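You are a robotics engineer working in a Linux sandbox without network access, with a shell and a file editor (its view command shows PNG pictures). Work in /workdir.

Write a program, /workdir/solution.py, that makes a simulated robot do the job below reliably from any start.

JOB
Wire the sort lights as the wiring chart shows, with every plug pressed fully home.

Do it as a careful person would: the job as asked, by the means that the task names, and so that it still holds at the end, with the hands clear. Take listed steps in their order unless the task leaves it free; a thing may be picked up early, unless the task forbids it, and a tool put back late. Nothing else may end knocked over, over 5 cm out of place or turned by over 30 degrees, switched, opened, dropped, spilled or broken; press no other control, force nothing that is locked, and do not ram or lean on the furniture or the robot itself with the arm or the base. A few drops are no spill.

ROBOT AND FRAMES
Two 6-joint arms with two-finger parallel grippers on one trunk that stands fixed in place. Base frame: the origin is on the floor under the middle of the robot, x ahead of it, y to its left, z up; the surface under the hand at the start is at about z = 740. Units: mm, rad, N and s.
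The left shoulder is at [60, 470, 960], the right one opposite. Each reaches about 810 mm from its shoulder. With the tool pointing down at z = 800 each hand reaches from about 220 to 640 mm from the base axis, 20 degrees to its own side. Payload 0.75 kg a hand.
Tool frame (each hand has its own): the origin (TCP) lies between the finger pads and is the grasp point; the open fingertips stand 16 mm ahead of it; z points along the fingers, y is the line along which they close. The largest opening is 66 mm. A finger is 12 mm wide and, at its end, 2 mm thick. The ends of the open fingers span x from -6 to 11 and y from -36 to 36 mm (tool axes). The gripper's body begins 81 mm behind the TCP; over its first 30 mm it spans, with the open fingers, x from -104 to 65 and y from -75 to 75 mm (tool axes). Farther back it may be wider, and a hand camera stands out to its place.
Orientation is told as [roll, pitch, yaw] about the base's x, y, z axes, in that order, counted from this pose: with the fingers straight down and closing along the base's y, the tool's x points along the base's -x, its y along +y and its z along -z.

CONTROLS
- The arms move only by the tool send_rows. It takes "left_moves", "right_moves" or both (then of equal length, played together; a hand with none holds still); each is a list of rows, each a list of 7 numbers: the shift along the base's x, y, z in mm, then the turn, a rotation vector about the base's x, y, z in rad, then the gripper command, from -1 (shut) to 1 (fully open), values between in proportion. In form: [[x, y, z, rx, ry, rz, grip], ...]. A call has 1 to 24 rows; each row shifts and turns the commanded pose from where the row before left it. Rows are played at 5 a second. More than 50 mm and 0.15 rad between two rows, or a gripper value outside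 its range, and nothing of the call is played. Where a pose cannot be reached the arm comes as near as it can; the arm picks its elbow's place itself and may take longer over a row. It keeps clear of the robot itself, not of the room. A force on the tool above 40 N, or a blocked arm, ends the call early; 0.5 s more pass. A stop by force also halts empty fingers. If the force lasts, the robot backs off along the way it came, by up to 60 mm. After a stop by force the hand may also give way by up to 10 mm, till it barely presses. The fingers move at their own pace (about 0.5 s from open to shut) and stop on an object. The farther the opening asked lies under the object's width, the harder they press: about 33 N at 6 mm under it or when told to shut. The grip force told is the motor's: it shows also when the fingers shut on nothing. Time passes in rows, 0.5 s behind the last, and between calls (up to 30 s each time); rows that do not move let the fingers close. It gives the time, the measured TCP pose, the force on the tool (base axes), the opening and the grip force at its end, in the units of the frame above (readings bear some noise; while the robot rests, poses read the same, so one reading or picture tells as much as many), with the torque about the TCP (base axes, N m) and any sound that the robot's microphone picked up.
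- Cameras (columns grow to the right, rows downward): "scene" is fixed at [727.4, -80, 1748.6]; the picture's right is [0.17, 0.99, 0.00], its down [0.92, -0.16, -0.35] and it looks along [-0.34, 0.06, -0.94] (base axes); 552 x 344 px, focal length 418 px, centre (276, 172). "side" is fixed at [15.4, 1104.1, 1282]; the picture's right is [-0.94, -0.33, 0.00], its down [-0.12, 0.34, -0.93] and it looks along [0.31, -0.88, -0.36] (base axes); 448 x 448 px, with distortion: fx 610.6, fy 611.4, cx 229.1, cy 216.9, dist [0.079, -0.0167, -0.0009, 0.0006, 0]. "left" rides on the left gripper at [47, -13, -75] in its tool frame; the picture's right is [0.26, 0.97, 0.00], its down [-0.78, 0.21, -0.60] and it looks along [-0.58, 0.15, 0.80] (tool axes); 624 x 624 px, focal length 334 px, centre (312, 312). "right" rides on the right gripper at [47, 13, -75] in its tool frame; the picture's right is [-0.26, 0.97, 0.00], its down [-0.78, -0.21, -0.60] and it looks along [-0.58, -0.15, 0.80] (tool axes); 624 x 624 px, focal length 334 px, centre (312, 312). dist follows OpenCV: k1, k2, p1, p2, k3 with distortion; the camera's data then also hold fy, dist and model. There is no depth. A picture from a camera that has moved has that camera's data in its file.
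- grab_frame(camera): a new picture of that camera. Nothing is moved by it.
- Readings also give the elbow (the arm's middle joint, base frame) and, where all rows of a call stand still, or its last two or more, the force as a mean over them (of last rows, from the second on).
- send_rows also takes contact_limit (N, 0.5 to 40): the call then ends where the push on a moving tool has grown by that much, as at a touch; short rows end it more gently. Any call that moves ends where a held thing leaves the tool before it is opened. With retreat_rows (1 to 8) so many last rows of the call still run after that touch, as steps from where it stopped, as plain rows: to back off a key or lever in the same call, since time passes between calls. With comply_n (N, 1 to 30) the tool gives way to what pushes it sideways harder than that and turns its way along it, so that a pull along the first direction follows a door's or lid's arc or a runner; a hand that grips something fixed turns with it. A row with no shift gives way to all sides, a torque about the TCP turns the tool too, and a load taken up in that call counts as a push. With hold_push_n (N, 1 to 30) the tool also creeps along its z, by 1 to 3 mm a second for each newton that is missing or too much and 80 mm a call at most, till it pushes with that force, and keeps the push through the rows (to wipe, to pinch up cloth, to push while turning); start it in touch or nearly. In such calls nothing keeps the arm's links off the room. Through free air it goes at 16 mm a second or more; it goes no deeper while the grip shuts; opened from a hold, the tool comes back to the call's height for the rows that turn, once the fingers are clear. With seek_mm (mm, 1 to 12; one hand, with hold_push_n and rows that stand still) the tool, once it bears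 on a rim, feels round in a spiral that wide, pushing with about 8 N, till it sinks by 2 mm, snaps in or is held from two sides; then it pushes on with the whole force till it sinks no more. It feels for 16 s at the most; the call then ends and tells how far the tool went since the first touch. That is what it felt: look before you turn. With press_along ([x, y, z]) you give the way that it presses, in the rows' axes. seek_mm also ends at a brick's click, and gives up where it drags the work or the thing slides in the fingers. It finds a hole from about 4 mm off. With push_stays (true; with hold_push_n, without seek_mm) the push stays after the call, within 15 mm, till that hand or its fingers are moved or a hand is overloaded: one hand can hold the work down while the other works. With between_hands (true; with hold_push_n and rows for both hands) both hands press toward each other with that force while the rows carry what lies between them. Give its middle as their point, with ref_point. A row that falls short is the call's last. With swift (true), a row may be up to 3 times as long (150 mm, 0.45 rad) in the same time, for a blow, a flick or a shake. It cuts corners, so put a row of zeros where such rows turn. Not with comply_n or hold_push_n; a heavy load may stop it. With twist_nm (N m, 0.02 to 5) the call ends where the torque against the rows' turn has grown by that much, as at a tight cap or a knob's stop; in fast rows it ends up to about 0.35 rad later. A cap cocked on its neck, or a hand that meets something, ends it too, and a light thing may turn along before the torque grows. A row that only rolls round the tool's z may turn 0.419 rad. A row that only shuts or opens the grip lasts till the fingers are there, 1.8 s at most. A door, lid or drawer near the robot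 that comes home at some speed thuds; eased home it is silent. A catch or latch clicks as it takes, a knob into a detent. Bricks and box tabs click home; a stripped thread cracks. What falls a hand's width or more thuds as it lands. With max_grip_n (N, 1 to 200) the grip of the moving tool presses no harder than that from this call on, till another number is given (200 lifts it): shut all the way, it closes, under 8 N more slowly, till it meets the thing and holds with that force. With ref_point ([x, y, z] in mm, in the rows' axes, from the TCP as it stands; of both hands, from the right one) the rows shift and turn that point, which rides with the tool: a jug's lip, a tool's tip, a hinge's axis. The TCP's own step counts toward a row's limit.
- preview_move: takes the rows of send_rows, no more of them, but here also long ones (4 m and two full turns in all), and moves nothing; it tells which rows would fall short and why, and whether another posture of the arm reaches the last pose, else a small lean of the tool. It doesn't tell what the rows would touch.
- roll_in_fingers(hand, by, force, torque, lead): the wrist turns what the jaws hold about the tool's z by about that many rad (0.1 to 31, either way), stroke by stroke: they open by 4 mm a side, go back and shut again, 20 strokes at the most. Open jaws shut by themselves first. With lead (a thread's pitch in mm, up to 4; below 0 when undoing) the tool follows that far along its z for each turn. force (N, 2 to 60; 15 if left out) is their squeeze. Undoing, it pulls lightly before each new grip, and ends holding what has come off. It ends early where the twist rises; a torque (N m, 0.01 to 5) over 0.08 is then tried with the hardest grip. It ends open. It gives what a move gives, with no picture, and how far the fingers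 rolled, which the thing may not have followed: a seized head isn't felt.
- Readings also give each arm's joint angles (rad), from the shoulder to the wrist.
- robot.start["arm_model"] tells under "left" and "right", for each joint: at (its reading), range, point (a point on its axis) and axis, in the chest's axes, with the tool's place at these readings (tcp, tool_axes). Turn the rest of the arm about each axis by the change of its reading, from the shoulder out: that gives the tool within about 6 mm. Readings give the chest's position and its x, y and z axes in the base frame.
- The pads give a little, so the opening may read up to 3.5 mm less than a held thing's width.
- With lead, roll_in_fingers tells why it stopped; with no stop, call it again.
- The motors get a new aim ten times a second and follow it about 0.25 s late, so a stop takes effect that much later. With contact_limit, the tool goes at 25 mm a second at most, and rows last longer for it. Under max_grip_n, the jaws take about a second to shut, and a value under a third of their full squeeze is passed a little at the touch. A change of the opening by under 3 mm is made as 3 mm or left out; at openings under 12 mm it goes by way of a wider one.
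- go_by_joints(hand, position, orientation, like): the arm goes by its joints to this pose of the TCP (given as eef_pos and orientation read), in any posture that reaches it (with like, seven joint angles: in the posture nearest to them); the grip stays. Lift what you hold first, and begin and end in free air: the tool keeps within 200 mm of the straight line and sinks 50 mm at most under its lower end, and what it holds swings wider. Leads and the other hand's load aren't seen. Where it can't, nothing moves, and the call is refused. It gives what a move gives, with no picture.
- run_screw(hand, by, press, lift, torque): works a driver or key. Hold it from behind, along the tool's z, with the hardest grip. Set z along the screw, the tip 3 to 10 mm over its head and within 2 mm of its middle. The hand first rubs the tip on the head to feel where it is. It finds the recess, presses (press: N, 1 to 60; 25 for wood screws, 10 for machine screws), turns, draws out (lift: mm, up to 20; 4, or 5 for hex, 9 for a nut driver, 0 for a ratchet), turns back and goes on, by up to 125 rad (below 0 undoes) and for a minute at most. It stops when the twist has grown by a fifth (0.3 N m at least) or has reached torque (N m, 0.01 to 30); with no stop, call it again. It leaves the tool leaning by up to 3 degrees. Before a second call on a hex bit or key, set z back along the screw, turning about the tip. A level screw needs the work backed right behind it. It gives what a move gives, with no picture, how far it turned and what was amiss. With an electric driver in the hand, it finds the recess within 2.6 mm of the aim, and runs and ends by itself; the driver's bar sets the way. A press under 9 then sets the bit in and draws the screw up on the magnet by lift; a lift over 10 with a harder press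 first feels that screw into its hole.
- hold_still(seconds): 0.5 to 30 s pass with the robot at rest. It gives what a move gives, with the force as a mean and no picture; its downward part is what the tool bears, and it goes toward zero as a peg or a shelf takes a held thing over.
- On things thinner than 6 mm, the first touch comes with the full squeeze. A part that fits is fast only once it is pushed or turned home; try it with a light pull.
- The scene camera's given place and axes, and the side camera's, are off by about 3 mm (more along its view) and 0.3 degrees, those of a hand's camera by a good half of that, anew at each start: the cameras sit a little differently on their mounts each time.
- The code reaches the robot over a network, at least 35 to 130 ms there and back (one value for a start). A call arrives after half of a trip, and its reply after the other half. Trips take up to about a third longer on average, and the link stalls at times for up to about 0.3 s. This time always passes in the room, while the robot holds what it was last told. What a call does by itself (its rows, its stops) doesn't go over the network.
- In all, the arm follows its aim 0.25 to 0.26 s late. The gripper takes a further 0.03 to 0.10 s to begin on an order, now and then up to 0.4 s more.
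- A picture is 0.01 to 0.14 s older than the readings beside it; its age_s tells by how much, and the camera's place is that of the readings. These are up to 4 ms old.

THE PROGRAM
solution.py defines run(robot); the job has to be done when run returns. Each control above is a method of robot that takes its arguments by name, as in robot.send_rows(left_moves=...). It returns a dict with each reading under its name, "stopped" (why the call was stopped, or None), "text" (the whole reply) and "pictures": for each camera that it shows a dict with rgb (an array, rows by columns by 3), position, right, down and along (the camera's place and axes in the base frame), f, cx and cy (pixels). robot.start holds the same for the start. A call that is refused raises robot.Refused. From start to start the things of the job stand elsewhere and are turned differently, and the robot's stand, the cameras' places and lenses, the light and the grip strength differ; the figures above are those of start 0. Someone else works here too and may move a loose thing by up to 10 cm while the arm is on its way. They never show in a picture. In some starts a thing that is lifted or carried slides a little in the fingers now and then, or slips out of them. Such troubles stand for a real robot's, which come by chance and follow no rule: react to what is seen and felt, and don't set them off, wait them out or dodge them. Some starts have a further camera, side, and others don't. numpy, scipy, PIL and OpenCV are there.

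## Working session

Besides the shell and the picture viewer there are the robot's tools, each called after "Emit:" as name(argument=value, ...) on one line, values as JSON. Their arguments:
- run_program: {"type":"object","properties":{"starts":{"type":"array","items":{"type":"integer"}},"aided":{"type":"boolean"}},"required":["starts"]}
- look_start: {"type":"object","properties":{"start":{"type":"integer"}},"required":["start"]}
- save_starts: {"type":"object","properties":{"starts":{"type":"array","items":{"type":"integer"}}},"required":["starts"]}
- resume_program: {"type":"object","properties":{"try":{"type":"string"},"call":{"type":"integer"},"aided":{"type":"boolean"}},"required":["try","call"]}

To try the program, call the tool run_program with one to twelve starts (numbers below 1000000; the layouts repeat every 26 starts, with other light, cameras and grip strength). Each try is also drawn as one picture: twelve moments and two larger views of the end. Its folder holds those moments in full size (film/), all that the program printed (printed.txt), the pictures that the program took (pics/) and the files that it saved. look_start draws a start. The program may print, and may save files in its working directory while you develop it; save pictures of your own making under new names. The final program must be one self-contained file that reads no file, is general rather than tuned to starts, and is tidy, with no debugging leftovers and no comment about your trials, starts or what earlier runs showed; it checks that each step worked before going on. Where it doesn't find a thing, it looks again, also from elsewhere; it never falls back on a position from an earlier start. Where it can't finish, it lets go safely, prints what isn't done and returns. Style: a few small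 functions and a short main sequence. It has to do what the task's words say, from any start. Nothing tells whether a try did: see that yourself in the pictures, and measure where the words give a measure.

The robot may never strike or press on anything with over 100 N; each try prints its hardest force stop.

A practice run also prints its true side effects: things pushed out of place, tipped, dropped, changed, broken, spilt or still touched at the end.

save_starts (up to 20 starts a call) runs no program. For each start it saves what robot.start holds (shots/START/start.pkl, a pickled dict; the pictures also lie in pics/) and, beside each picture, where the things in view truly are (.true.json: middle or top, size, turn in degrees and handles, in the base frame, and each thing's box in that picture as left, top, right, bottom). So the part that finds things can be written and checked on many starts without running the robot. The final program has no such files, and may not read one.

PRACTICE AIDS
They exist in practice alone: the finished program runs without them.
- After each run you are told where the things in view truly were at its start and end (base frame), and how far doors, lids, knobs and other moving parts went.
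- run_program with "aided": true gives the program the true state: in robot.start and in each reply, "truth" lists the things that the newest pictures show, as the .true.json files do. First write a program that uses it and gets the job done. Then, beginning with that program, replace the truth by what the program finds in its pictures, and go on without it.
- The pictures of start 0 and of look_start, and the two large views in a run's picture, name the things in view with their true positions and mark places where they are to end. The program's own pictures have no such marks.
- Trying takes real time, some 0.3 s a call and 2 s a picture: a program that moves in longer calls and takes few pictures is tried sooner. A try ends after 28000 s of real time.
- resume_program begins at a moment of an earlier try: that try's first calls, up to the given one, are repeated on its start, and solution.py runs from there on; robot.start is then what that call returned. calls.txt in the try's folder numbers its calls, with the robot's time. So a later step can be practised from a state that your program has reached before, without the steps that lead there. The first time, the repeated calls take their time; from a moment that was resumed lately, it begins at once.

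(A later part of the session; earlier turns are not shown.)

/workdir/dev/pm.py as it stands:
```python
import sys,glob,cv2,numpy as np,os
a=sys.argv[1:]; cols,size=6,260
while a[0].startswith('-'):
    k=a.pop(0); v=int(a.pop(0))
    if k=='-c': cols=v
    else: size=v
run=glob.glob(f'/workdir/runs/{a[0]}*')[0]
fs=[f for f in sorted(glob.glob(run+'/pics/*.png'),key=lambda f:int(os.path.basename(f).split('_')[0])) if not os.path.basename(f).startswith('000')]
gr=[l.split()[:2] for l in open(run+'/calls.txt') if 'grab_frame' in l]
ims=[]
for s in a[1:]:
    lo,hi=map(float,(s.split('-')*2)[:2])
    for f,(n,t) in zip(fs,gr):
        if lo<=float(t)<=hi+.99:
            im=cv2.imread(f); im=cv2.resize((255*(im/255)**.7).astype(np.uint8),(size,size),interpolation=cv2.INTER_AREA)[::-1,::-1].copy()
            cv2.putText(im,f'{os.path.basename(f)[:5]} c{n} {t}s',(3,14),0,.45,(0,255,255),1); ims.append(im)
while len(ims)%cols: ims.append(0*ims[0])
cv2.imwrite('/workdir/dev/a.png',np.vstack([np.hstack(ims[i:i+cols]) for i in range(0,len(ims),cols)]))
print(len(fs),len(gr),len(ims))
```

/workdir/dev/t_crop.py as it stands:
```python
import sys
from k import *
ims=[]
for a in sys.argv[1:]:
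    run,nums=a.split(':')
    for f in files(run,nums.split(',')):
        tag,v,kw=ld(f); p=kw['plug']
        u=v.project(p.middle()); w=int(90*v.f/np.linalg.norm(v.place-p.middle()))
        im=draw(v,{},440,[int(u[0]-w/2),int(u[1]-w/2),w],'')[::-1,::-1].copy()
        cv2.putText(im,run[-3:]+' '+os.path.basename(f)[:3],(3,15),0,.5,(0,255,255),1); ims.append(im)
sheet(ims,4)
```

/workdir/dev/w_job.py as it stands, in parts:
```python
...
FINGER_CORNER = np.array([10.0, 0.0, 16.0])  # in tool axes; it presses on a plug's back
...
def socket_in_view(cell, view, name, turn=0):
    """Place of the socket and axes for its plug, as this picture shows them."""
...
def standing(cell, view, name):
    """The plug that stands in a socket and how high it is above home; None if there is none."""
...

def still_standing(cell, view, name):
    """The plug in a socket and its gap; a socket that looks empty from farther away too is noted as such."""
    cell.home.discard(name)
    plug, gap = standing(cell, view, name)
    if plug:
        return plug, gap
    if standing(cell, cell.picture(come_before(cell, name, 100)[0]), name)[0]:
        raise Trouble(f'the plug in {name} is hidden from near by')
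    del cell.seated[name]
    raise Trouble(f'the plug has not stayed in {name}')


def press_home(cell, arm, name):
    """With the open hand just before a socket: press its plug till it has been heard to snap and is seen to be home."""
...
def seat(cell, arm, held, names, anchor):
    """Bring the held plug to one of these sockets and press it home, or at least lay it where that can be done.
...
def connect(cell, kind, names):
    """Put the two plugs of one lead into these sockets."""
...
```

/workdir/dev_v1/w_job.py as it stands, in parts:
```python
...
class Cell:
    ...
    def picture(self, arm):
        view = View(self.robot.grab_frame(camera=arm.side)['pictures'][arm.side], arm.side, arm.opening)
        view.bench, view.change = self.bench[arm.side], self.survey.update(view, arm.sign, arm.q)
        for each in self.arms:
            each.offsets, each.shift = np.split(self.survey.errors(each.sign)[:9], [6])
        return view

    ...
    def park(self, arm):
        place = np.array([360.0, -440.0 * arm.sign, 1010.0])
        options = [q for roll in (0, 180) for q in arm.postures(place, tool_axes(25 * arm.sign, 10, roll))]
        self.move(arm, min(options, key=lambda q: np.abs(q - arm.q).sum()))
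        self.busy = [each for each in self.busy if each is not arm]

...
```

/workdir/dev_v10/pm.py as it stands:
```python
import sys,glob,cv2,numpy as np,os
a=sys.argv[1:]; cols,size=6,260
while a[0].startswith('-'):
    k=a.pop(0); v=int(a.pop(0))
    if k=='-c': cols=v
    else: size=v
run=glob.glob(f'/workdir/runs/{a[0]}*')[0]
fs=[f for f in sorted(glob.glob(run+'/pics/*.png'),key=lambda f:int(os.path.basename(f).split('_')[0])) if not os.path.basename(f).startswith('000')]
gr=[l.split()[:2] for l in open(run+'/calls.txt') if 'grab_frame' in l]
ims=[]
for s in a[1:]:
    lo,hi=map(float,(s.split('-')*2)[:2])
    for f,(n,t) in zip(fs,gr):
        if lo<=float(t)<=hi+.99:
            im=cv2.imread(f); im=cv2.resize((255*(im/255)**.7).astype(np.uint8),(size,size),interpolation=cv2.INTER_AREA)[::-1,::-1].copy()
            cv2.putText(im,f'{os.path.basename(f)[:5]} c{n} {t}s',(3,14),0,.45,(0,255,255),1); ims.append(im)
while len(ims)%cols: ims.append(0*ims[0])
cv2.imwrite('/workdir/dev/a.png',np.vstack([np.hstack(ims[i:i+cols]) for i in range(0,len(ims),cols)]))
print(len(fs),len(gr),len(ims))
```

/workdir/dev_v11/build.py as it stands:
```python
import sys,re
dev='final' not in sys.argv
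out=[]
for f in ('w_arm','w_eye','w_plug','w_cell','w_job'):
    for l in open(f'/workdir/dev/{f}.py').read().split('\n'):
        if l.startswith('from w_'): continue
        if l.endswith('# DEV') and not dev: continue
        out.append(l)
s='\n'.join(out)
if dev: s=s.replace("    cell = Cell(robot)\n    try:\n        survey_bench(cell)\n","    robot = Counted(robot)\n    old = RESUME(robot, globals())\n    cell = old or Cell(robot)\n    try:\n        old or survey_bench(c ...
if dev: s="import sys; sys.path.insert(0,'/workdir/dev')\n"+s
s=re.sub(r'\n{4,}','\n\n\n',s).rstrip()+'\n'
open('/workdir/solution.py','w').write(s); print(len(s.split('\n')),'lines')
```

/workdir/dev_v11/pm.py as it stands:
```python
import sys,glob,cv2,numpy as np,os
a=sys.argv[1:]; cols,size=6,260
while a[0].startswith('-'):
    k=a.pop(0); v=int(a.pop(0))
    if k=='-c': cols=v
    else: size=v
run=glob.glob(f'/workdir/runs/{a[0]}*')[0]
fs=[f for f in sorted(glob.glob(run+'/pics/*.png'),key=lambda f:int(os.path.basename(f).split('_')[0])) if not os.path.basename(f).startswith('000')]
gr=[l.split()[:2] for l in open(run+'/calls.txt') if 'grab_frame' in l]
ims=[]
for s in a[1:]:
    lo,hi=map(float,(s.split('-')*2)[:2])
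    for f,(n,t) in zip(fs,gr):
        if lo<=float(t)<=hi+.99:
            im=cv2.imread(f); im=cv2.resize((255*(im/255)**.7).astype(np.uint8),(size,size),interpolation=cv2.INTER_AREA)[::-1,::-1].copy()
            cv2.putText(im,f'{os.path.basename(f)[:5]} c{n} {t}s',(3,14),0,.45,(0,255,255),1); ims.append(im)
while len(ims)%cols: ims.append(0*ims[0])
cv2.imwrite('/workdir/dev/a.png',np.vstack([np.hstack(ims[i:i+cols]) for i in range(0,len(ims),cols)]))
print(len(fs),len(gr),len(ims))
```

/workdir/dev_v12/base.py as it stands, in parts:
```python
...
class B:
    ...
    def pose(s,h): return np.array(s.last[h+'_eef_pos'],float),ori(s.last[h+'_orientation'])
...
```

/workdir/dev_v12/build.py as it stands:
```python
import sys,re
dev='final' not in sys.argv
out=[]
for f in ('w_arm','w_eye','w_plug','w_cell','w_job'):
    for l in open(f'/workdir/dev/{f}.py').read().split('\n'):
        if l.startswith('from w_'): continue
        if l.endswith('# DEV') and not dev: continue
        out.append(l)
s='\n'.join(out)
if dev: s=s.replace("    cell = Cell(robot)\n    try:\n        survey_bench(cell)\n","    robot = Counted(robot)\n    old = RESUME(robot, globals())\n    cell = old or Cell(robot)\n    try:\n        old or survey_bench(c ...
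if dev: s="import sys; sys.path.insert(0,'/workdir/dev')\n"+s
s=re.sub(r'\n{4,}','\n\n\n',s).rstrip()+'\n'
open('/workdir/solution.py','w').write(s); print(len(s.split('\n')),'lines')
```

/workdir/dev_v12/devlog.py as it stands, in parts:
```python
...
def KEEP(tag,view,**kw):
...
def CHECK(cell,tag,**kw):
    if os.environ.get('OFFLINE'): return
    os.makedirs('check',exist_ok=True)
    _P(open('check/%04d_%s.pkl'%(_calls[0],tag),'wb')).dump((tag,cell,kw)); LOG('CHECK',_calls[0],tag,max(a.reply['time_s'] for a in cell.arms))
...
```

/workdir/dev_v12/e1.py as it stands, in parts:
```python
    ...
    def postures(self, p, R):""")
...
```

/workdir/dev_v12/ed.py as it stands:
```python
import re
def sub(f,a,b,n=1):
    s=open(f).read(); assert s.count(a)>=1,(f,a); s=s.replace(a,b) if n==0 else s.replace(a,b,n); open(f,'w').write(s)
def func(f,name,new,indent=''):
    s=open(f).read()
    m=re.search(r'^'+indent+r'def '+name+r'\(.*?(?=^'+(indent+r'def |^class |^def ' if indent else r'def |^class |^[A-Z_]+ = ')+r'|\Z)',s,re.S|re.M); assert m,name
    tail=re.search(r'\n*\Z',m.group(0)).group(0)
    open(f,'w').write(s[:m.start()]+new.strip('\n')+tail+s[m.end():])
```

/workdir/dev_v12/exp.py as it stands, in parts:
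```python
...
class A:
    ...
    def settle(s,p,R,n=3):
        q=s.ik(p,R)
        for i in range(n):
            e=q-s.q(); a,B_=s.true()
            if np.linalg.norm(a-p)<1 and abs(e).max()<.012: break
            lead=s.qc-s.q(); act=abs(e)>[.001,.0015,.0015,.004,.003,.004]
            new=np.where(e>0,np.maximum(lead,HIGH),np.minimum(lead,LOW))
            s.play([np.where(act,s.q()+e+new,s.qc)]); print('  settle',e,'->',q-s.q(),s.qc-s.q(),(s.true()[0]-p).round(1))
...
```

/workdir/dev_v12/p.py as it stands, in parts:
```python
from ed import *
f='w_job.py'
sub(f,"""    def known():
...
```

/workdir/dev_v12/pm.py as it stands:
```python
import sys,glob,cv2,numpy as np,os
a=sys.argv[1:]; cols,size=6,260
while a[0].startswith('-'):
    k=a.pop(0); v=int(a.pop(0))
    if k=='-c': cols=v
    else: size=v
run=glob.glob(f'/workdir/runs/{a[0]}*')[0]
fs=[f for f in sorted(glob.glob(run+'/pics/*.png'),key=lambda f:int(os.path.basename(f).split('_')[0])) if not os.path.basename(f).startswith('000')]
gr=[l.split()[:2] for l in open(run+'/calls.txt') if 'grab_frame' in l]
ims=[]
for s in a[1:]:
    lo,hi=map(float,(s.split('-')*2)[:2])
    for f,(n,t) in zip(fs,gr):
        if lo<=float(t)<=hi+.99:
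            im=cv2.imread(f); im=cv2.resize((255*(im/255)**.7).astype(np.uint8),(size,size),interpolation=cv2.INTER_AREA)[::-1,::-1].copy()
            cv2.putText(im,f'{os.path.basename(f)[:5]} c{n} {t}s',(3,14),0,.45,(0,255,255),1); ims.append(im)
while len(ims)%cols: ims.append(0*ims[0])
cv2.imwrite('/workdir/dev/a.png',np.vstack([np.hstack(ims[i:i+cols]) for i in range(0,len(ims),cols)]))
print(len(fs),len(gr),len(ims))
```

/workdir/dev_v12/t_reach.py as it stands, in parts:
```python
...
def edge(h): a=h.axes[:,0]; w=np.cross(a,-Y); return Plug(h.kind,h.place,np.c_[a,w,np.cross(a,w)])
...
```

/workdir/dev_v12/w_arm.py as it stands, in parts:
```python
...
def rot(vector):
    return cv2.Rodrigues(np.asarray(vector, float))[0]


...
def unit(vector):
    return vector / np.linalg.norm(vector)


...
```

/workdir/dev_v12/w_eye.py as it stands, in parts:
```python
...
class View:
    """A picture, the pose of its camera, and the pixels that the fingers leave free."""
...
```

View /workdir/dev/a.png

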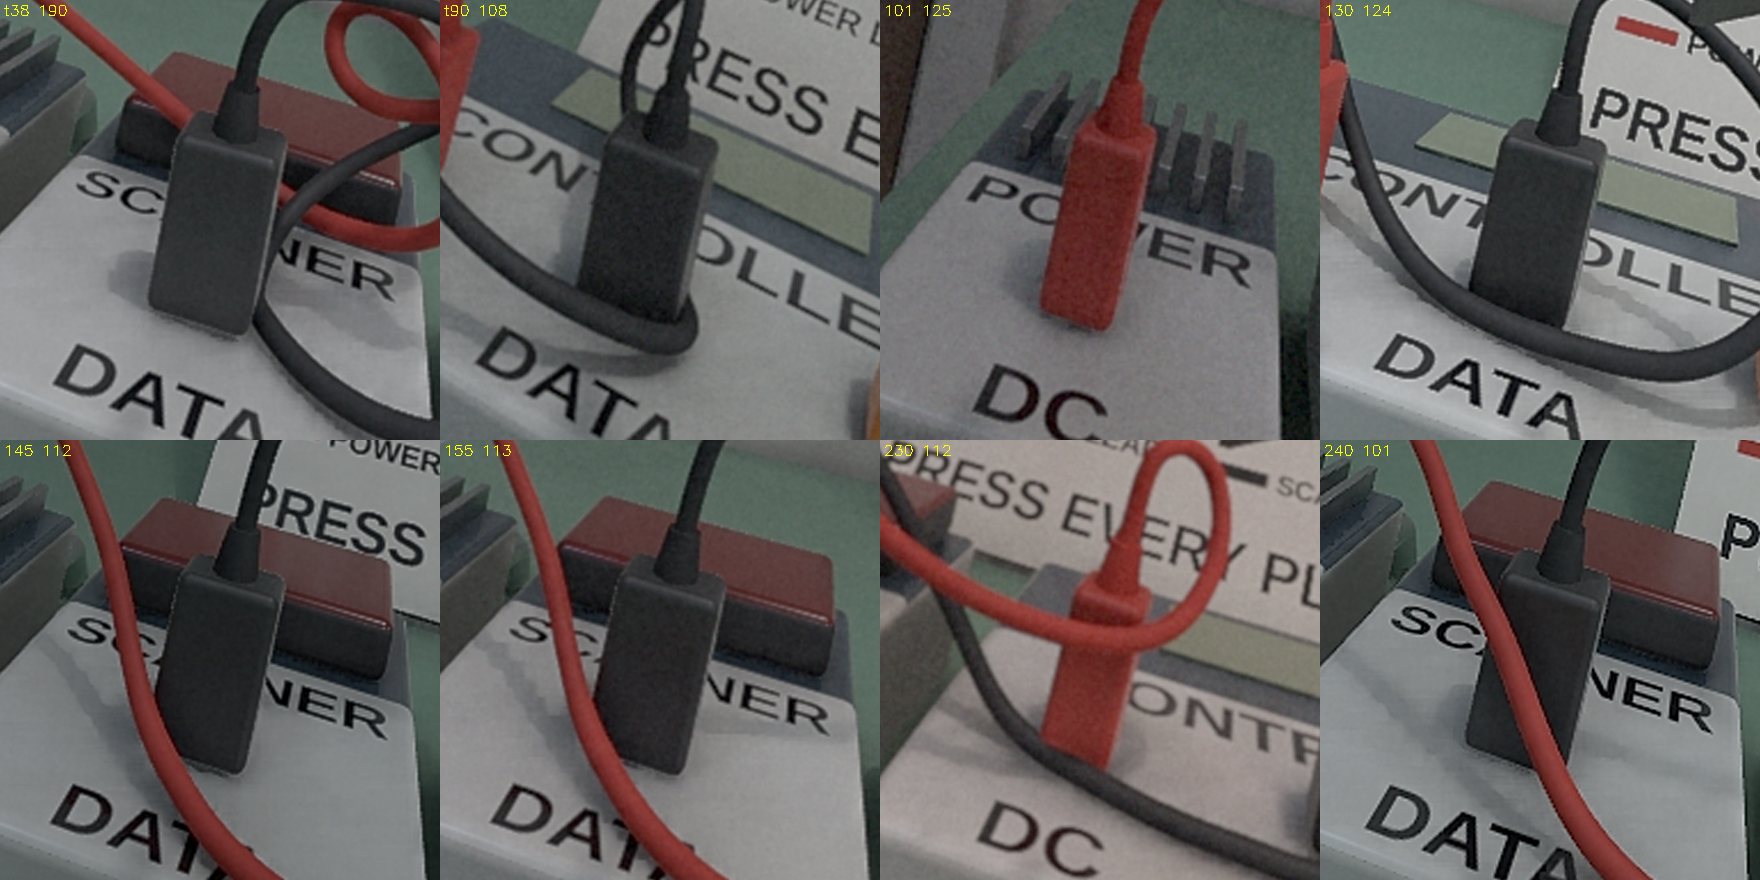

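```bash
cd /workdir/dev && cat w_cell.py; sed -n 1,50p w_eye.py; ls ../runs/058_start253/check | tail -7; ls ../runs/058_start245/check | tail -5
```

```text
from w_plug import *

# ---------------------------------------------------------------------------------------------------------------------
# Moving and looking about the bench

HAND_SLICES = (  # z, and the x and y of points on the hand, in tool axes
    (-10, (-10, 10), (-22, 22)), (-35, (-16, 16), (-32, 32)), (-60, (-22, 22), (-42, 0, 42)),
    (-81, (-32, 32), (-75, -38, 0, 38, 75)), (-111, (-32, 32), (-75, 0, 75)), (-170, (-40, 40), (-40, 40)),
    (-72, (65,), (-25, 25)), (-100, (65,), (-25, 25)),
    (-81, (-104, -80, -55), (-22, 0, 22)), (-120, (-104, -70), (-22, 22)))
HAND_POINTS = np.array([(x, y, z) for z, xs, ys in HAND_SLICES for x in xs for y in ys], float)
FIXTURES = [  # boxes from the controller's middle socket: bench, units, their lamps, chart
    ((-900, -900, -200), (900, 900, BENCH - TOP)), ((FRONT, -560, -50), (BACK, 266, 0)),
    ((BAND, -560, -50), (BACK, 266, 26)), ((115, -600, -50), (400, 400, 300))]
TRUNK = np.array([(-300, -610, 0), (187, 610, 845)])


def roomy(q):
    """Whether a posture leaves every joint some way to go."""
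    return q[1] < 1.13 and 0.6 < q[2] < 2.85 and max(abs(q[3]), abs(q[5])) < 2.9


def strain(q):
    """How poor a posture is: nearly stretched, nearly folded, or with the wrist nearly straight or wound up."""
    stretched, wound = max(ramp(q[1], 1.0, 1.13), ramp(q[2], 0.9, 0.6)), ramp(max(abs(q[3]), abs(q[5])), 2.3, 2.9)
    return 3 * stretched + 3 * ramp(q[2], 2.55, 2.85) + 3 * ramp(abs(q[4]), 0.45, 0.15) + 2 * wound


def detour(arm, a, b):
    """The cost of going between two postures, with the turning that the tool does beyond need."""
    def angle(A, B):
        return np.arccos(np.clip((np.sum(A * B) - 1) / 2, -1, 1))

    turns = [arm.forward(a + t * (b - a))[1] for t in (0, 0.25, 0.5, 0.75, 1)]
    return 0.2 * np.abs(b - a)[3:].sum() + 1.5 * (sum(map(angle, turns, turns[1:])) - angle(turns[0], turns[-1]))


def route(arm, poses, start=None):
    """Cost and postures of the cheapest way through a list of poses, each with its choices of (place, axes, cost)."""
    def onward(way, q, cost):
        total, path = way
        return total + cost + (detour(arm, path[-1], q) if path else 0), path + [q]

    ways = [(0.0, [] if start is None else [start])]
    for choices in poses:
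        options = [(q, cost + 0.5 * strain(q)) for p, R, cost in choices for q in arm.postures(p, R) if roomy(q)]
        ways = [min((onward(way, *option) for way in ways), key=COST) for option in options]
        if not ways:
            return np.inf, []
    return min(ways, key=COST)


def patch(middle, deep, wide):
    """A grid of points round a place."""
    shares = np.linspace(-1, 1, 7)
    return np.array([middle + a * deep * X + b * wide * Y for a in shares for b in shares])


class Cell:
    """The two arms, and what is known of the bench."""

    def __init__(self, robot):
        self.robot = robot
        self.arms = [Arm(robot, 'left'), Arm(robot, 'right')]
        self.survey = Survey(*locate_row(robot.start['pictures']))
        self.busy = list(self.arms)  # the arms that are not parked
        self.seated = {}  # the sockets that hold a plug, and whether that was heard to snap in
        self.home = set()  # those in which it has been pressed and seen to be home
        self.in_doubt = None  # a socket into which a plug is being put, or was put in vain
        self.loose, self.untouched = [], []  # the plugs on the bench, and those of leads that are not in work
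        self.expected = None  # where the loose plug of the lead in work should lie
        self.tried, self.turnovers = [], 0  # the grasps so far, and how often a plug was tipped over
        self.eyes = {arm.side: View(robot.start['pictures'][arm.side], arm.side) for arm in self.arms}  # in tool axes
        for arm in self.arms:
            (p, R), eye = arm.pose(), self.eyes[arm.side]
            eye.bench = bench_colour(eye, self.survey.state[0])
            eye.place, eye.axes = (eye.place - p) @ R, R.T @ eye.axes

    def socket(self, name):
        return self.survey.point(SOCKETS[name] * Y)

    def bench(self, before, y):
        """The place on the bench that lies so far before the line of sockets."""
        return np.array([self.survey.state[0] - before, y, BENCH])

    def lying(self, kind, before, y, heading):
        """A plug that would lie flat at such a place, with its tip this way (degrees)."""
        return Plug(kind, self.bench(before, y) + 7 * Z, rot(np.radians(heading) * Z))

    def before_row(self, ys):
        """Those of these places across the bench that lie before the row, and not beyond its ends."""
        return [y for y in ys if -545 < y - self.survey.state[1] < 215]

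    def picture(self, arm):
        """A new view from this hand; it also refines what is known of the arms' errors."""
        view = View(self.robot.grab_frame(camera=arm.side)['pictures'][arm.side], arm.side, arm.opening)
        view.bench, view.change = self.eyes[arm.side].bench, self.survey.update(view, arm.sign, arm.q, self.seated)
        for each in self.arms:
            each.offsets, each.shift = np.split(self.survey.errors(each.sign)[:9], [6])
        return view

    def clearance(self, p, R, arches=False):
        """How far the hand, its fingertips aside, stays from fixtures, trunk and seated plugs, or their cords too."""
        reach = np.array([45, 20, 130]) if arches else np.array([7, 9, 45])
        plugs = [(SOCKETS[name] * Y - reach, SOCKETS[name] * Y + reach) for name in self.seated]
        low, high = np.transpose([*FIXTURES, TRUNK - self.survey.state[:3], *plugs], (1, 0, 2))
        points = (p + HAND_POINTS @ R.T - self.survey.state[:3])[:, None]
        outside = np.maximum(low - points, points - high)
        return (np.linalg.norm(np.maximum(outside, 0), axis=2) + np.minimum(outside.max(2), 0)).min()

    def way(self, arm, q, margin, hump=0, arches=False):
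        """A path to a posture, with as small a hump as keeps the hand clear."""
        def room(path):
            return min(self.clearance(*arm.forward(each)[:2], arches) for each in path)

        margin = min(margin, room([arm.q, q]) - 3)
        paths = [arm.swing(arm.q, q, hump + more) for more in (0, 40, 90, 160)]
        return next((path for path in paths if room(path) > margin), max(paths, key=room))

    def move(self, arm, q):
        """Bring an empty hand to a posture: straight by the joints where that is clear."""
        room = [self.clearance(*arm.forward(arm.q + t * (q - arm.q))[:2], True) for t in np.linspace(0, 1, 16)]
        if min(room) < min(30, room[0] - 3, room[-1] - 3) or not arm.jump(q):
            arm.travel(self.way(arm, q, 30, arches=True))

    def park(self, arm):
        place = parking_place(arm.sign)
        options = [q for roll in (0, 180) for q in arm.postures(place, tool_axes(25 * arm.sign, 10, roll))]
        self.move(arm, min(options, key=lambda q: np.abs(q - arm.q).sum()))
        self.busy = [each for each in self.busy if each is not arm]

    def go(self, arm, q):
        """Bring an empty hand to a posture, once the other arm is out of the way."""
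        for other in [each for each in self.busy if each is not arm]:
            self.park(other)
        self.busy = [arm]
        self.move(arm, q)

    def viewpoints(self, arm, points, distance, wish):
        """Cost, arm and posture of the ways in which the hand's camera can see these points."""
        mount, eye = self.eyes[arm.side], copy.copy(self.eyes[arm.side])
        for yaw, tilt, roll, low in itertools.product(range(-90, 91, 30), (-15, 5, 25, 45), (0, 180), (-0.12, -0.3)):
            R = tool_axes(yaw, tilt, roll)
            sight = R @ unit(np.array([low, -0.06 * arm.sign, 1]))
            eye.place, eye.axes = points.mean(0) - distance * sight, R @ mount.axes
            p = eye.place - R @ mount.place
            postures = [q for q in arm.postures(p, R) if roomy(q)]
            if postures and self.clearance(p, R) > 25:
                cost = 14 * (1 - eye.shows(points).mean()) + 4 * np.linalg.norm(sight - unit(wish))
                cost += 5 * ramp(self.clearance(p, R, True), 40, 0) + 1.5 * (arm not in self.busy)
                yield from ((cost + 0.7 * strain(q) + np.abs(q - arm.q).sum() / 4, arm, q) for q in postures)

    def look(self, points, distance, wish, arms):
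        """A picture of these points, taken about along the wished direction with the fingers open."""
        options = [option for arm in arms for option in self.viewpoints(arm, points, distance, wish)]
        if not options:
            raise Trouble('there is no place to look from')
        _, arm, q = min(options, key=COST)
        self.go(arm, q)
        if arm.opening < 60:
            arm.set_opening(66)
        return self.picture(arm)

    def look_for_plugs(self, points, distance, wish=-Z, arms=None):
        """The loose plugs on a patch of the bench; they replace what was remembered there."""
        def in_sight(plug):
            return view.shows(plug.middle() + CORNERS * [14, 14, 0]).all() and abs(plug.middle()[1] - ys.mean()) < 220

        view, row = self.look(points, distance, wish, arms or self.arms), self.survey.state[0]
        xs, ys = np.arange(row - 330, row - 10, 1.5), points[:, 1].mean() + np.arange(-240, 240, 1.5)
        found = [plug for kind in BODY for plug in spot_plugs(view, kind, xs, ys)
                 if in_sight(plug) and 35 < row - plug.middle()[0] < 300]
        self.loose = apart_from([old for old in self.loose if not in_sight(old)], found) + found
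        KEEP('look', view, plugs=found)  # DEV
        LOG('look', points.mean(0), view.shows(points).mean(), *[(p.kind[0], *p.middle()[:2].round().astype(int).tolist(), round(describe(p)[0]), round(p.score, 2)) for p in found])  # DEV
        return found

    def calibrate(self):
        """Let each hand see the row from postures that differ much, which brings out the errors of its joints."""
        def cost(option):
            return option[0] - 2.5 * min((np.linalg.norm(option[2] - old) for old in used), default=0)

        for arm in self.arms:
            y = np.clip(-270 * arm.sign, self.socket('D IN')[1], self.socket('SCANNER DATA')[1])
            points, wish, used = patch(self.bench(-10, y) + (TOP - BENCH) * Z, 40, 100), 0.5 * X - Z, []
            options = [option for distance in (190, 260) for option in self.viewpoints(arm, points, distance, wish)]
            for _ in range(4):
                used.append(min(options, key=cost)[2])
                self.go(arm, used[-1])
                self.picture(arm)

    def sweep(self):
        """Look over the whole bench before the row."""
        for y in np.linspace(220, -460, 5) + self.survey.state[1]:
            self.look_for_plugs(patch(self.bench(135, y), 85, 115), 310, arms=[self.arms[int(y < 0)]])

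from w_arm import *

# ---------------------------------------------------------------------------------------------------------------------
# Seeing the row of units; its measures are counted from the controller's middle socket

BENCH, TOP = 740.0, 782.0  # heights of the bench and of the units' tops
FRONT, BAND, BACK = -30.1, 33.8, 78.0  # x of the units' front edge, and of the coloured band behind the sockets
SLATE = (50, 62, 80)
UNITS = [  # y, width, colour of the band
    (229.9, 69.8, SLATE), (139.4, 80.2, SLATE), (0.0, 157.0, SLATE), (-142.8, 87.5, (170, 40, 40)),
    (-240.8, 87.5, (35, 65, 160)), (-338.9, 87.5, (190, 160, 20)), (-436.9, 87.5, (25, 100, 50)), (-525.8, 65.5, SLATE)]
SOCKETS = {  # y
    'POWER DC': 229.9, 'SCANNER DATA': 139.4, 'CONTROLLER DC': 50.6, 'CONTROLLER DATA': 0.0, 'CONTROLLER OUT': -50.6,
    'A IN': -120.8, 'A OUT': -164.8, 'B IN': -218.8, 'B OUT': -262.8, 'C IN': -316.9, 'C OUT': -360.9,
    'D IN': -414.9, 'D OUT': -458.9, 'BUZZER IN': -525.8}

# The outlines of the fingers in the left hand's picture, at openings of 66 and 16 mm.
FINGERS_WIDE = np.array([[(0, 199), (209, 195), (211, 232), (-22, 624), (-22, 624)],
                         [(624, 340), (415, 254), (403, 285), (462, 624), (624, 624)]])
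FINGERS_NARROW = np.array([[(0, 226), (296, 217), (294, 252), (172, 624), (0, 624)],
                           [(624, 344), (346, 234), (333, 268), (358, 624), (624, 624)]])


class View:
    """A picture, the pose of its camera, and the pixels that the fingers leave free."""

    def __init__(self, picture, side=None, opening=66.0):
        self.rgb, self.f = picture['rgb'].astype(np.float32), picture['f']
        self.centre = np.array([picture['cx'], picture['cy']]) - 0.5
        self.place = np.array(picture['position'], float)
        self.axes = Rotation.from_matrix(np.c_[picture['right'], picture['down'], picture['along']]).as_matrix()
        free = np.ones(self.rgb.shape[:2], np.uint8)
        if side:
            for finger in FINGERS_NARROW + (FINGERS_WIDE - FINGERS_NARROW) * (opening - 16) / 50:
                cv2.fillPoly(free, [finger.astype(np.int32)], 0)
        self.free = free[:, ::-1].copy() if side == 'right' else free
        self.masks, self.bench, self.change = {}, None, None

    def project(self, points, change=None):
        place, axes = (self.place, self.axes) if change is None else self.moved(change)
        local = (points - place) @ axes
        return self.centre + self.f * local[..., :2] / np.maximum(local[..., 2:], 1.0)

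    def moved(self, change):
        return self.place + change[:3], rot(change[3:]) @ self.axes

    def shows(self, points):
        """Which of these points are in plain sight, from not too far aside."""
        sights = points - self.place
        steep = -sights[..., 2] > np.hypot(sights[..., 0], sights[..., 1])
0878_hover.pkl
0938_back.pkl
0954_final.pkl
0977_back.pkl
0994_back.pkl
1010_back.pkl
1026_back.pkl
0713_hover.pkl
0734_back.pkl
0751_final.pkl
0779_back.pkl
0795_back.pkl
```

```bash
cd /workdir/dev && PYTHONPATH=. python3 - <<'E'
from ed import *
sub('w_job.py', '''def still_standing(cell, view, name):''', '''def wipe_round(arm, kind, foot, R):
    """Sweep the fingertips over the unit round a plug's foot, to draw out a cord that lies under its edge."""
    def glide(place, axes, step=4):
        arm.line(place - axes @ FINGER_CORNER, axes, step)
        LOG('  wipe', place - foot, arm.pose()[0] + arm.pose()[1] @ FINGER_CORNER - foot, arm.reply[arm.side + '_force'])  # DEV

    ahead, slants = unit(R[:, 2] * (X + Y)), [R @ rot(pitch * Y) for pitch in (0.45, 0.3, 0.15)]
    steep = next((A for A in slants if any(map(roomy, arm.postures(foot - A @ FINGER_CORNER, A)))), R)
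    glide(foot + 12 * Z - 25 * R[:, 2], R, 12)
    for axes, reach in ((R, 16), (steep, -20)):
        glide(foot + 10 * Z, axes, 8)
        arm.settle(FINGER_CORNER, foot + 7 * Z, axes, 1.3, 3)
        glide(foot, axes)
        glide(foot + reach * ahead, axes)
    arm.line(foot + 36 * Z - 58 * R[:, 2], R, 12)


def still_standing(cell, view, name):''')
E
cat > after.py <<'E'
R=arm.pose()[1]
view=cell.picture(arm)
foot=socket_in_view(cell,view,name)[0]
standing(cell,view,name)
_line=arm.line
def line(p,R,step=20):
    _line(p,R,step); KEEP('dbg',View(arm.robot.grab_frame(camera=arm.side)['pictures'][arm.side]),plug=plug)
arm.line=line
wipe_round(arm,plug.kind,foot,R)
del arm.line
press_home(cell,arm,name)
cell.park(arm)
END=True
E
echo "058_start253 977" > resume.txt; cd .. && python3 dev/build.py
```

```text
1905 lines
```

Emit:
resume_program(try="058_start253", call=977)

```text
start 253: the program crashed; ended at 1137 s after 2 calls; force stops 0; side effects: none; picture: runs/059_start253/film.png
truly, at the start (base frame, mm): power lead middle [356.0, 210.0, 743.0]; power plug middle [440.0, 275.0, 746.0], turned -66.0 degrees; power plug middle [461.0, 227.0, 746.0], turned -66.0 degrees; scanner lead middle [372.0, 35.0, 744.0]; scanner plug middle [473.0, 62.0, 746.0], turned -88.0 degrees; scanner plug middle [475.0, 11.0, 746.0], turned -91.0 degrees; link lead middle [329.0, 368.0, 743.0]; link plug middle [436.0, 380.0, 747.0], turned -97.0 degrees; link plug middle [430.0, 329.0, 747.0], turned -97.0 degrees; link lead middle [347.0, 101.0, 745.0]; link plug middle [429.0, 177.0, 747.0], turned -60.0 degrees; link plug middle [445.0, 130.0, 747.0], turned -58.0 degrees; link lead middle [373.0, -76.0, 743.0]; link plug middle [480.0,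 -71.0, 747.0], turned -101.0 degrees; link plug middle [470.0, -122.0, 747.0], turned -101.0 degrees; link lead middle [292.0, -237.0, 743.0]
truly, at the end (base frame, mm): power lead middle [571.0, 339.0, 796.0]; power plug middle [541.0, 397.0, 794.0], turned 77.0 degrees; power plug middle [487.0, 338.0, 756.0], turned -28.0 degrees; scanner lead middle [284.0, 13.0, 745.0]; scanner plug middle [377.0, 60.0, 747.0], turned 123.0 degrees; scanner plug middle [375.0, 33.0, 748.0], turned 92.0 degrees; link lead middle [511.0, 78.0, 841.0]; link plug middle [555.0, 72.0, 794.0], turned 90.0 degrees; link plug middle [555.0, 142.0, 794.0], turned -89.0 degrees; link lead middle [607.0, -15.0, 869.0]; link plug middle [555.0, -27.0, 799.0], turned 90.0 degrees; link plug middle [555.0, 28.0, 794.0], turned 90.0 degrees; link lead middle [545.0, -52.0, 805.0]; link plug middle [555.0, -70.0, 794.0], turned 90.0 degrees; link plug middle [555.0, -124.0, 794.0], turned 90.0 degrees; link lead middle [608.0, -214.0, 849.0]
Traceback (most recent call last):
  File "solution.py", line 1897, in run
    old = RESUME(robot, globals())
  File "/workdir/dev/devlog.py", line 77, in RESUME
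    H=dict(G); H.update(kw); H['cell']=cell; exec(open('/workdir/dev/after.py').read(),H)
                                             ~~~~^^^^^^^^^^^^^^^^^^^^^^^^^^^^^^^^^^^^^^^^
  File "<string>", line 9, in <module>
  File "solution.py", line 1607, in wipe_round
    glide(foot + 12 * Z - 25 * R[:, 2], R, 12)
    ~~~~~^^^^^^^^^^^^^^^^^^^^^^^^^^^^^^^^^^^^^
  File "solution.py", line 1602, in glide
    arm.line(place - axes @ FINGER_CORNER, axes, step)
    ~~~~~~~~^^^^^^^^^^^^^^^^^^^^^^^^^^^^^^^^^^^^^^^^^^
  File "<string>", line 7, in line
  File "solution.py", line 266, in line
    raise self.hindrance('the arm has not arrived')
<run_path>.Trouble: the arm has not arrived
```

```bash
cd /workdir/dev && echo "058_start245 779" > resume.txt
```

```text
(no output)
```

Emit:
resume_program(try="058_start245", call=779)

```text
start 245: the program crashed; ended at 894 s after 2 calls; force stops 0; side effects: light lead0 is still touched; picture: runs/060_start245/film.png
truly, at the start (base frame, mm): power lead middle [270.0, 388.0, 743.0]; power plug middle [372.0, 415.0, 746.0], turned -90.0 degrees; power plug middle [372.0, 363.0, 746.0], turned -90.0 degrees; scanner lead middle [299.0, 142.0, 745.0]; scanner plug middle [405.0, 136.0, 746.0], turned -107.0 degrees; scanner plug middle [388.0, 86.0, 746.0], turned -106.0 degrees; link lead middle [263.0, 481.0, 743.0]; link plug middle [368.0, 504.0, 747.0], turned -91.0 degrees; link plug middle [367.0, 452.0, 747.0], turned -91.0 degrees; link lead middle [293.0, 191.0, 743.0]; link plug middle [374.0, 261.0, 747.0], turned -63.0 degrees; link plug middle [398.0, 215.0, 747.0], turned -63.0 degrees; link lead middle [265.0, 57.0, 743.0]; link plug middle [370.0, 36.0, 747.0], turned -115.0 degrees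; link plug middle [348.0, -11.0, 747.0], turned -115.0 degrees; link lead middle [286.0, -71.0, 743.0]
truly, at the end (base frame, mm): power lead middle [516.0, 382.0, 802.0]; power plug middle [515.0, 526.0, 791.0], turned 49.0 degrees; power plug middle [505.0, 342.0, 796.0], turned 88.0 degrees; scanner lead middle [471.0, 288.0, 811.0]; scanner plug middle [505.0, 292.0, 797.0], turned 88.0 degrees; scanner plug middle [495.0, 379.0, 764.0], turned -11.0 degrees; link lead middle [550.0, 219.0, 877.0]; link plug middle [505.0, 172.0, 794.0], turned 90.0 degrees; link plug middle [505.0, 242.0, 794.0], turned 89.0 degrees; link lead middle [487.0, 58.0, 803.0]; link plug middle [505.0, 128.0, 794.0], turned 90.0 degrees; link plug middle [505.0, 74.0, 794.0], turned 90.0 degrees; link lead middle [460.0, -25.0, 841.0]; link plug middle [505.0, 30.0, 794.0], turned 88.0 degrees; link plug middle [505.0, -24.0, 794.0], turned -90.0 degrees; link lead middle [491.0, -49.0, 808.0]
Traceback (most recent call last):
  File "solution.py", line 1897, in run
    old = RESUME(robot, globals())
  File "/workdir/dev/devlog.py", line 77, in RESUME
    H=dict(G); H.update(kw); H['cell']=cell; exec(open('/workdir/dev/after.py').read(),H)
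                                             ~~~~^^^^^^^^^^^^^^^^^^^^^^^^^^^^^^^^^^^^^^^^
  File "<string>", line 9, in <module>
  File "solution.py", line 1607, in wipe_round
    glide(foot + 12 * Z - 25 * R[:, 2], R, 12)
    ~~~~~^^^^^^^^^^^^^^^^^^^^^^^^^^^^^^^^^^^^^
  File "solution.py", line 1602, in glide
    arm.line(place - axes @ FINGER_CORNER, axes, step)
    ~~~~~~~~^^^^^^^^^^^^^^^^^^^^^^^^^^^^^^^^^^^^^^^^^^
  File "<string>", line 7, in line
  File "solution.py", line 266, in line
    raise self.hindrance('the arm has not arrived')
<run_path>.Trouble: the arm has not arrived
```

```bash
cd /workdir && cat runs/060_start245/log.txt runs/059_start253/log.txt | cut -c1-250; tail -3 runs/060_start245/calls.txt; grep -A4 "CHECK 779" runs/058_start245/log.txt
```

```text
RESUMED 058_start245 779 back
  row 27 60 1.95 [0.26 -0.02 0.88] [-0.134 -0.139 0.027]
socket CONTROLLER DC [-0.37 0.12 -1.04] [-0.131 -0.136 0.026]
socket CONTROLLER DC [-0.37 0.12 -1.04] [-0.131 -0.136 0.026]
KEEP 1 stand
standing CONTROLLER DC 0.50 1.00 [-0.34 -0.10 2.60] [3.70 -0.85 0.51]
follow left 3 [472.6 342.2 823.9] [0.49 0.39 2.38 0.61 -0.69 -0.23] [-0.057 0.097 -0.144 -0.035 0.054 -0.018] 893.60
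RESUMED 058_start253 977 back
  row 29 59 0.99 [0.06 0.45 0.45] [0.110 -0.059 0.074]
socket CONTROLLER DATA [-0.10 -0.66 -0.55] [0.106 -0.057 0.069]
socket CONTROLLER DATA [-0.10 -0.66 -0.55] [0.106 -0.057 0.069]
KEEP 1 stand
standing CONTROLLER DATA 0.25 0.11 [0.31 0.56 1.14] [-0.16 0.65 -0.84]
follow left 3 [528.7 193.1 824.1] [0.73 0.62 1.84 -1.79 0.63 2.35] [-0.070 0.088 -0.155 0.010 -0.064 -0.072] 1136.80
779 892.0 s send_rows
780 892.2 s grab_frame
781 893.6 s send_rows
CHECK 779 back 886.70
follow left 2 [473.2 342.8 853.4] [0.49 0.28 2.39 0.70 -0.61 -0.35] [-0.003 -0.006 0.004 -0.016 0.005 0.009] 888.10
follow left 4 [493.9 342.7 839.5] [0.46 0.37 2.32 0.64 -0.61 -0.31] [-0.001 -0.006 0.002 -0.002 0.004 -0.000] 889.50
  settle [0.25 -0.48 4.98]
  settle [0.79 0.10 0.59]
```

```bash
cd /workdir && grep -n -m3 "CHECK\|REFUSED" runs/058_start245/log.txt; cd dev; cat > after.py <<'E'
import types
G=seat.__globals__
_ph=G['press_home']
def ph(cell,arm,name):
    plug,gap=still_standing(cell,cell.picture(arm),name)
    CHECK(cell,'proud',arm=arm,plug=plug,name=name)
    raise SystemExit
G['press_home']=ph
connect(cell,'power',['POWER DC','CONTROLLER DC'])
END=True
E
c=$(grep -m1 "CHECK" ../runs/058_start245/log.txt | cut -d' ' -f2); echo "058_start245 $c" > resume.txt; cat resume.txt
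```

```text
48:CHECK 37 step 57.60
85:CHECK 61 hover 98.00
101:CHECK 73 back 107.50
058_start245 37
```

Emit:
resume_program(try="058_start245", call=37)

```text
start 245: the program ran to its end; ended at 121 s after 53 calls; force stops 0; side effects: none; picture: runs/061_start245/film.png
truly, at the start (base frame, mm): power lead middle [270.0, 388.0, 743.0]; power plug middle [372.0, 415.0, 746.0], turned -90.0 degrees; power plug middle [372.0, 363.0, 746.0], turned -90.0 degrees; scanner lead middle [299.0, 142.0, 745.0]; scanner plug middle [405.0, 136.0, 746.0], turned -107.0 degrees; scanner plug middle [388.0, 86.0, 746.0], turned -106.0 degrees; link lead middle [263.0, 481.0, 743.0]; link plug middle [368.0, 504.0, 747.0], turned -91.0 degrees; link plug middle [367.0, 452.0, 747.0], turned -91.0 degrees; link lead middle [293.0, 191.0, 743.0]; link plug middle [374.0, 261.0, 747.0], turned -63.0 degrees; link plug middle [398.0, 215.0, 747.0], turned -63.0 degrees; link lead middle [265.0, 57.0, 743.0]; link plug middle [370.0, 36.0, 747.0], turned -115.0 degrees; link plug middle [348.0, -11.0, 747.0], turned -115.0 degrees; link lead middle [286.0, -71.0, 743.0]
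truly, at the end (base frame, mm): power lead middle [474.0, 293.0, 793.0]; power plug middle [385.0, 385.0, 747.0], turned 37.0 degrees; power plug middle [504.0, 342.0, 798.0], turned 89.0 degrees; scanner lead middle [299.0, 142.0, 745.0]; scanner plug middle [405.0, 136.0, 746.0], turned -107.0 degrees; scanner plug middle [388.0, 86.0, 746.0], turned -106.0 degrees; link lead middle [263.0, 481.0, 743.0]; link plug middle [368.0, 504.0, 747.0], turned -91.0 degrees; link plug middle [367.0, 452.0, 747.0], turned -91.0 degrees; link lead middle [293.0, 191.0, 743.0]; link plug middle [374.0, 261.0, 747.0], turned -63.0 degrees; link plug middle [398.0, 215.0, 747.0], turned -63.0 degrees; link lead middle [265.0, 57.0, 743.0]; link plug middle [370.0, 36.0, 747.0], turned -115.0 degrees; link plug middle [348.0, -11.0, 747.0], turned -115.0 degrees; link lead middle [286.0, -71.0, 743.0]
```

```bash
cd /workdir && tail -8 runs/061_start245/log.txt | cut -c1-200; grep -c REFUSED runs/061_start245/log.txt; tail -1 runs/061_start245/calls.txt; cd dev; python3 pm.py -c 2 -s 624 061 80-200
```

```text
  probe [-2.00 0.01 0.00] 6 [-2.29 -0.10 -3.19] [-0.08 0.58 0.19] [-2.7, 2.3, 7.3] False
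  probe [-2.00 0.01 0.00] 11 [-2.3 -0.0 -5.7] [-0.13 1.09 0.33] [-0.6, 1.1, 12.4] False
  probe [-2.00 0.01 0.00] 14 [-2.5 -0.3 -8.2] [-0.32 1.58 0.25] [0.2, 1.2, 13.5] False
  row 92 129 0.93 [-0.255 0.158 -0.106] [-0.230 -0.060 -0.006]
socket CONTROLLER DC [0.152 0.000 -0.039] [-0.177 -0.044 0.021]
KEEP 5 stand
standing CONTROLLER DC 0.68 1.00 [-0.08 0.11 0.78] [-2.47 -1.14 0.56]
CHECK 90 proud 120.80
1
89 120.9 s grab_frameTraceback (most recent call last):
  File "/workdir/dev/pm.py", line 18, in <module>
    cv2.imwrite('/workdir/dev/a.png',np.vstack([np.hstack(ims[i:i+cols]) for i in range(0,len(ims),cols)]))
                                     ~~~~~~~~~^^^^^^^^^^^^^^^^^^^^^^^^^^^^^^^^^^^^^^^^^^^^^^^^^^^^^^^^^^^^
    return _nx.concatenate(arrs, 0, dtype=dtype, casting=casting)
           ~~~~~~~~~~~~~~~^^^^^^^^^^^^^^^^^^^^^^^^^^^^^^^^^^^^^^^
ValueError: need at least one array to concatenate
```

View /workdir/dev/a.png

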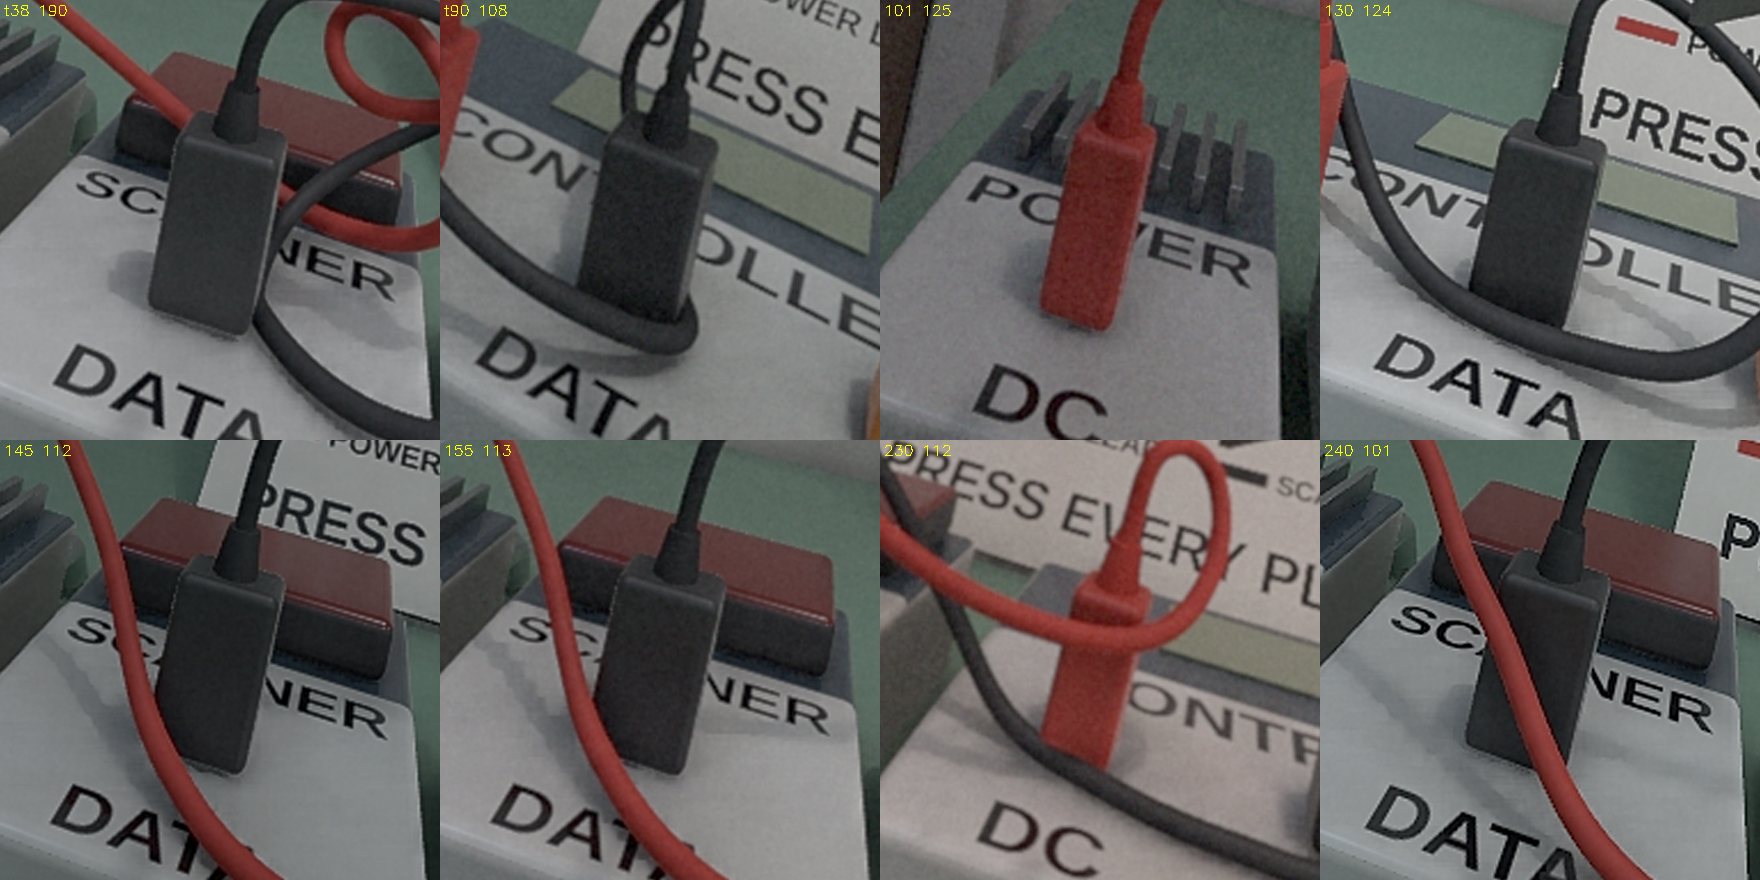

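```bash
cd /workdir/dev; sed -i 's/w=int(90\*v.f/w=int(int(os.environ.get("W",90))*v.f/' t_crop.py; W=220 python3 t_crop.py 061:4,5
```

```text
Traceback (most recent call last):
  File "/workdir/dev/t_crop.py", line 9, in <module>
    im=draw(v,{},440,[int(u[0]-w/2),int(u[1]-w/2),w],'')[::-1,::-1].copy()
       ~~~~^^^^^^^^^^^^^^^^^^^^^^^^^^^^^^^^^^^^^^^^^^^^^
  File "/workdir/dev/k.py", line 10, in draw
    im=cv2.warpAffine(im,np.array([[k,0,-x0*k],[0,k,-y0*k]]),(size,size),flags=cv2.INTER_CUBIC) if k>1 else cv2.resize(im[y0:y0+w,x0:x0+w],(size,size),interpolation=cv2.INTER_AREA)
                                                                                                            ~~~~~~~~~~^^^^^^^^^^^^^^^^^^^^^^^^^^^^^^^^^^^^^^^^^^^^^^^^^^^^^^^^^^^^^^
cv2.error: OpenCV(4.12.0) /io/opencv/modules/imgproc/src/resize.cpp:4208: error: (-215:Assertion failed) !ssize.empty() in function 'resize'
```

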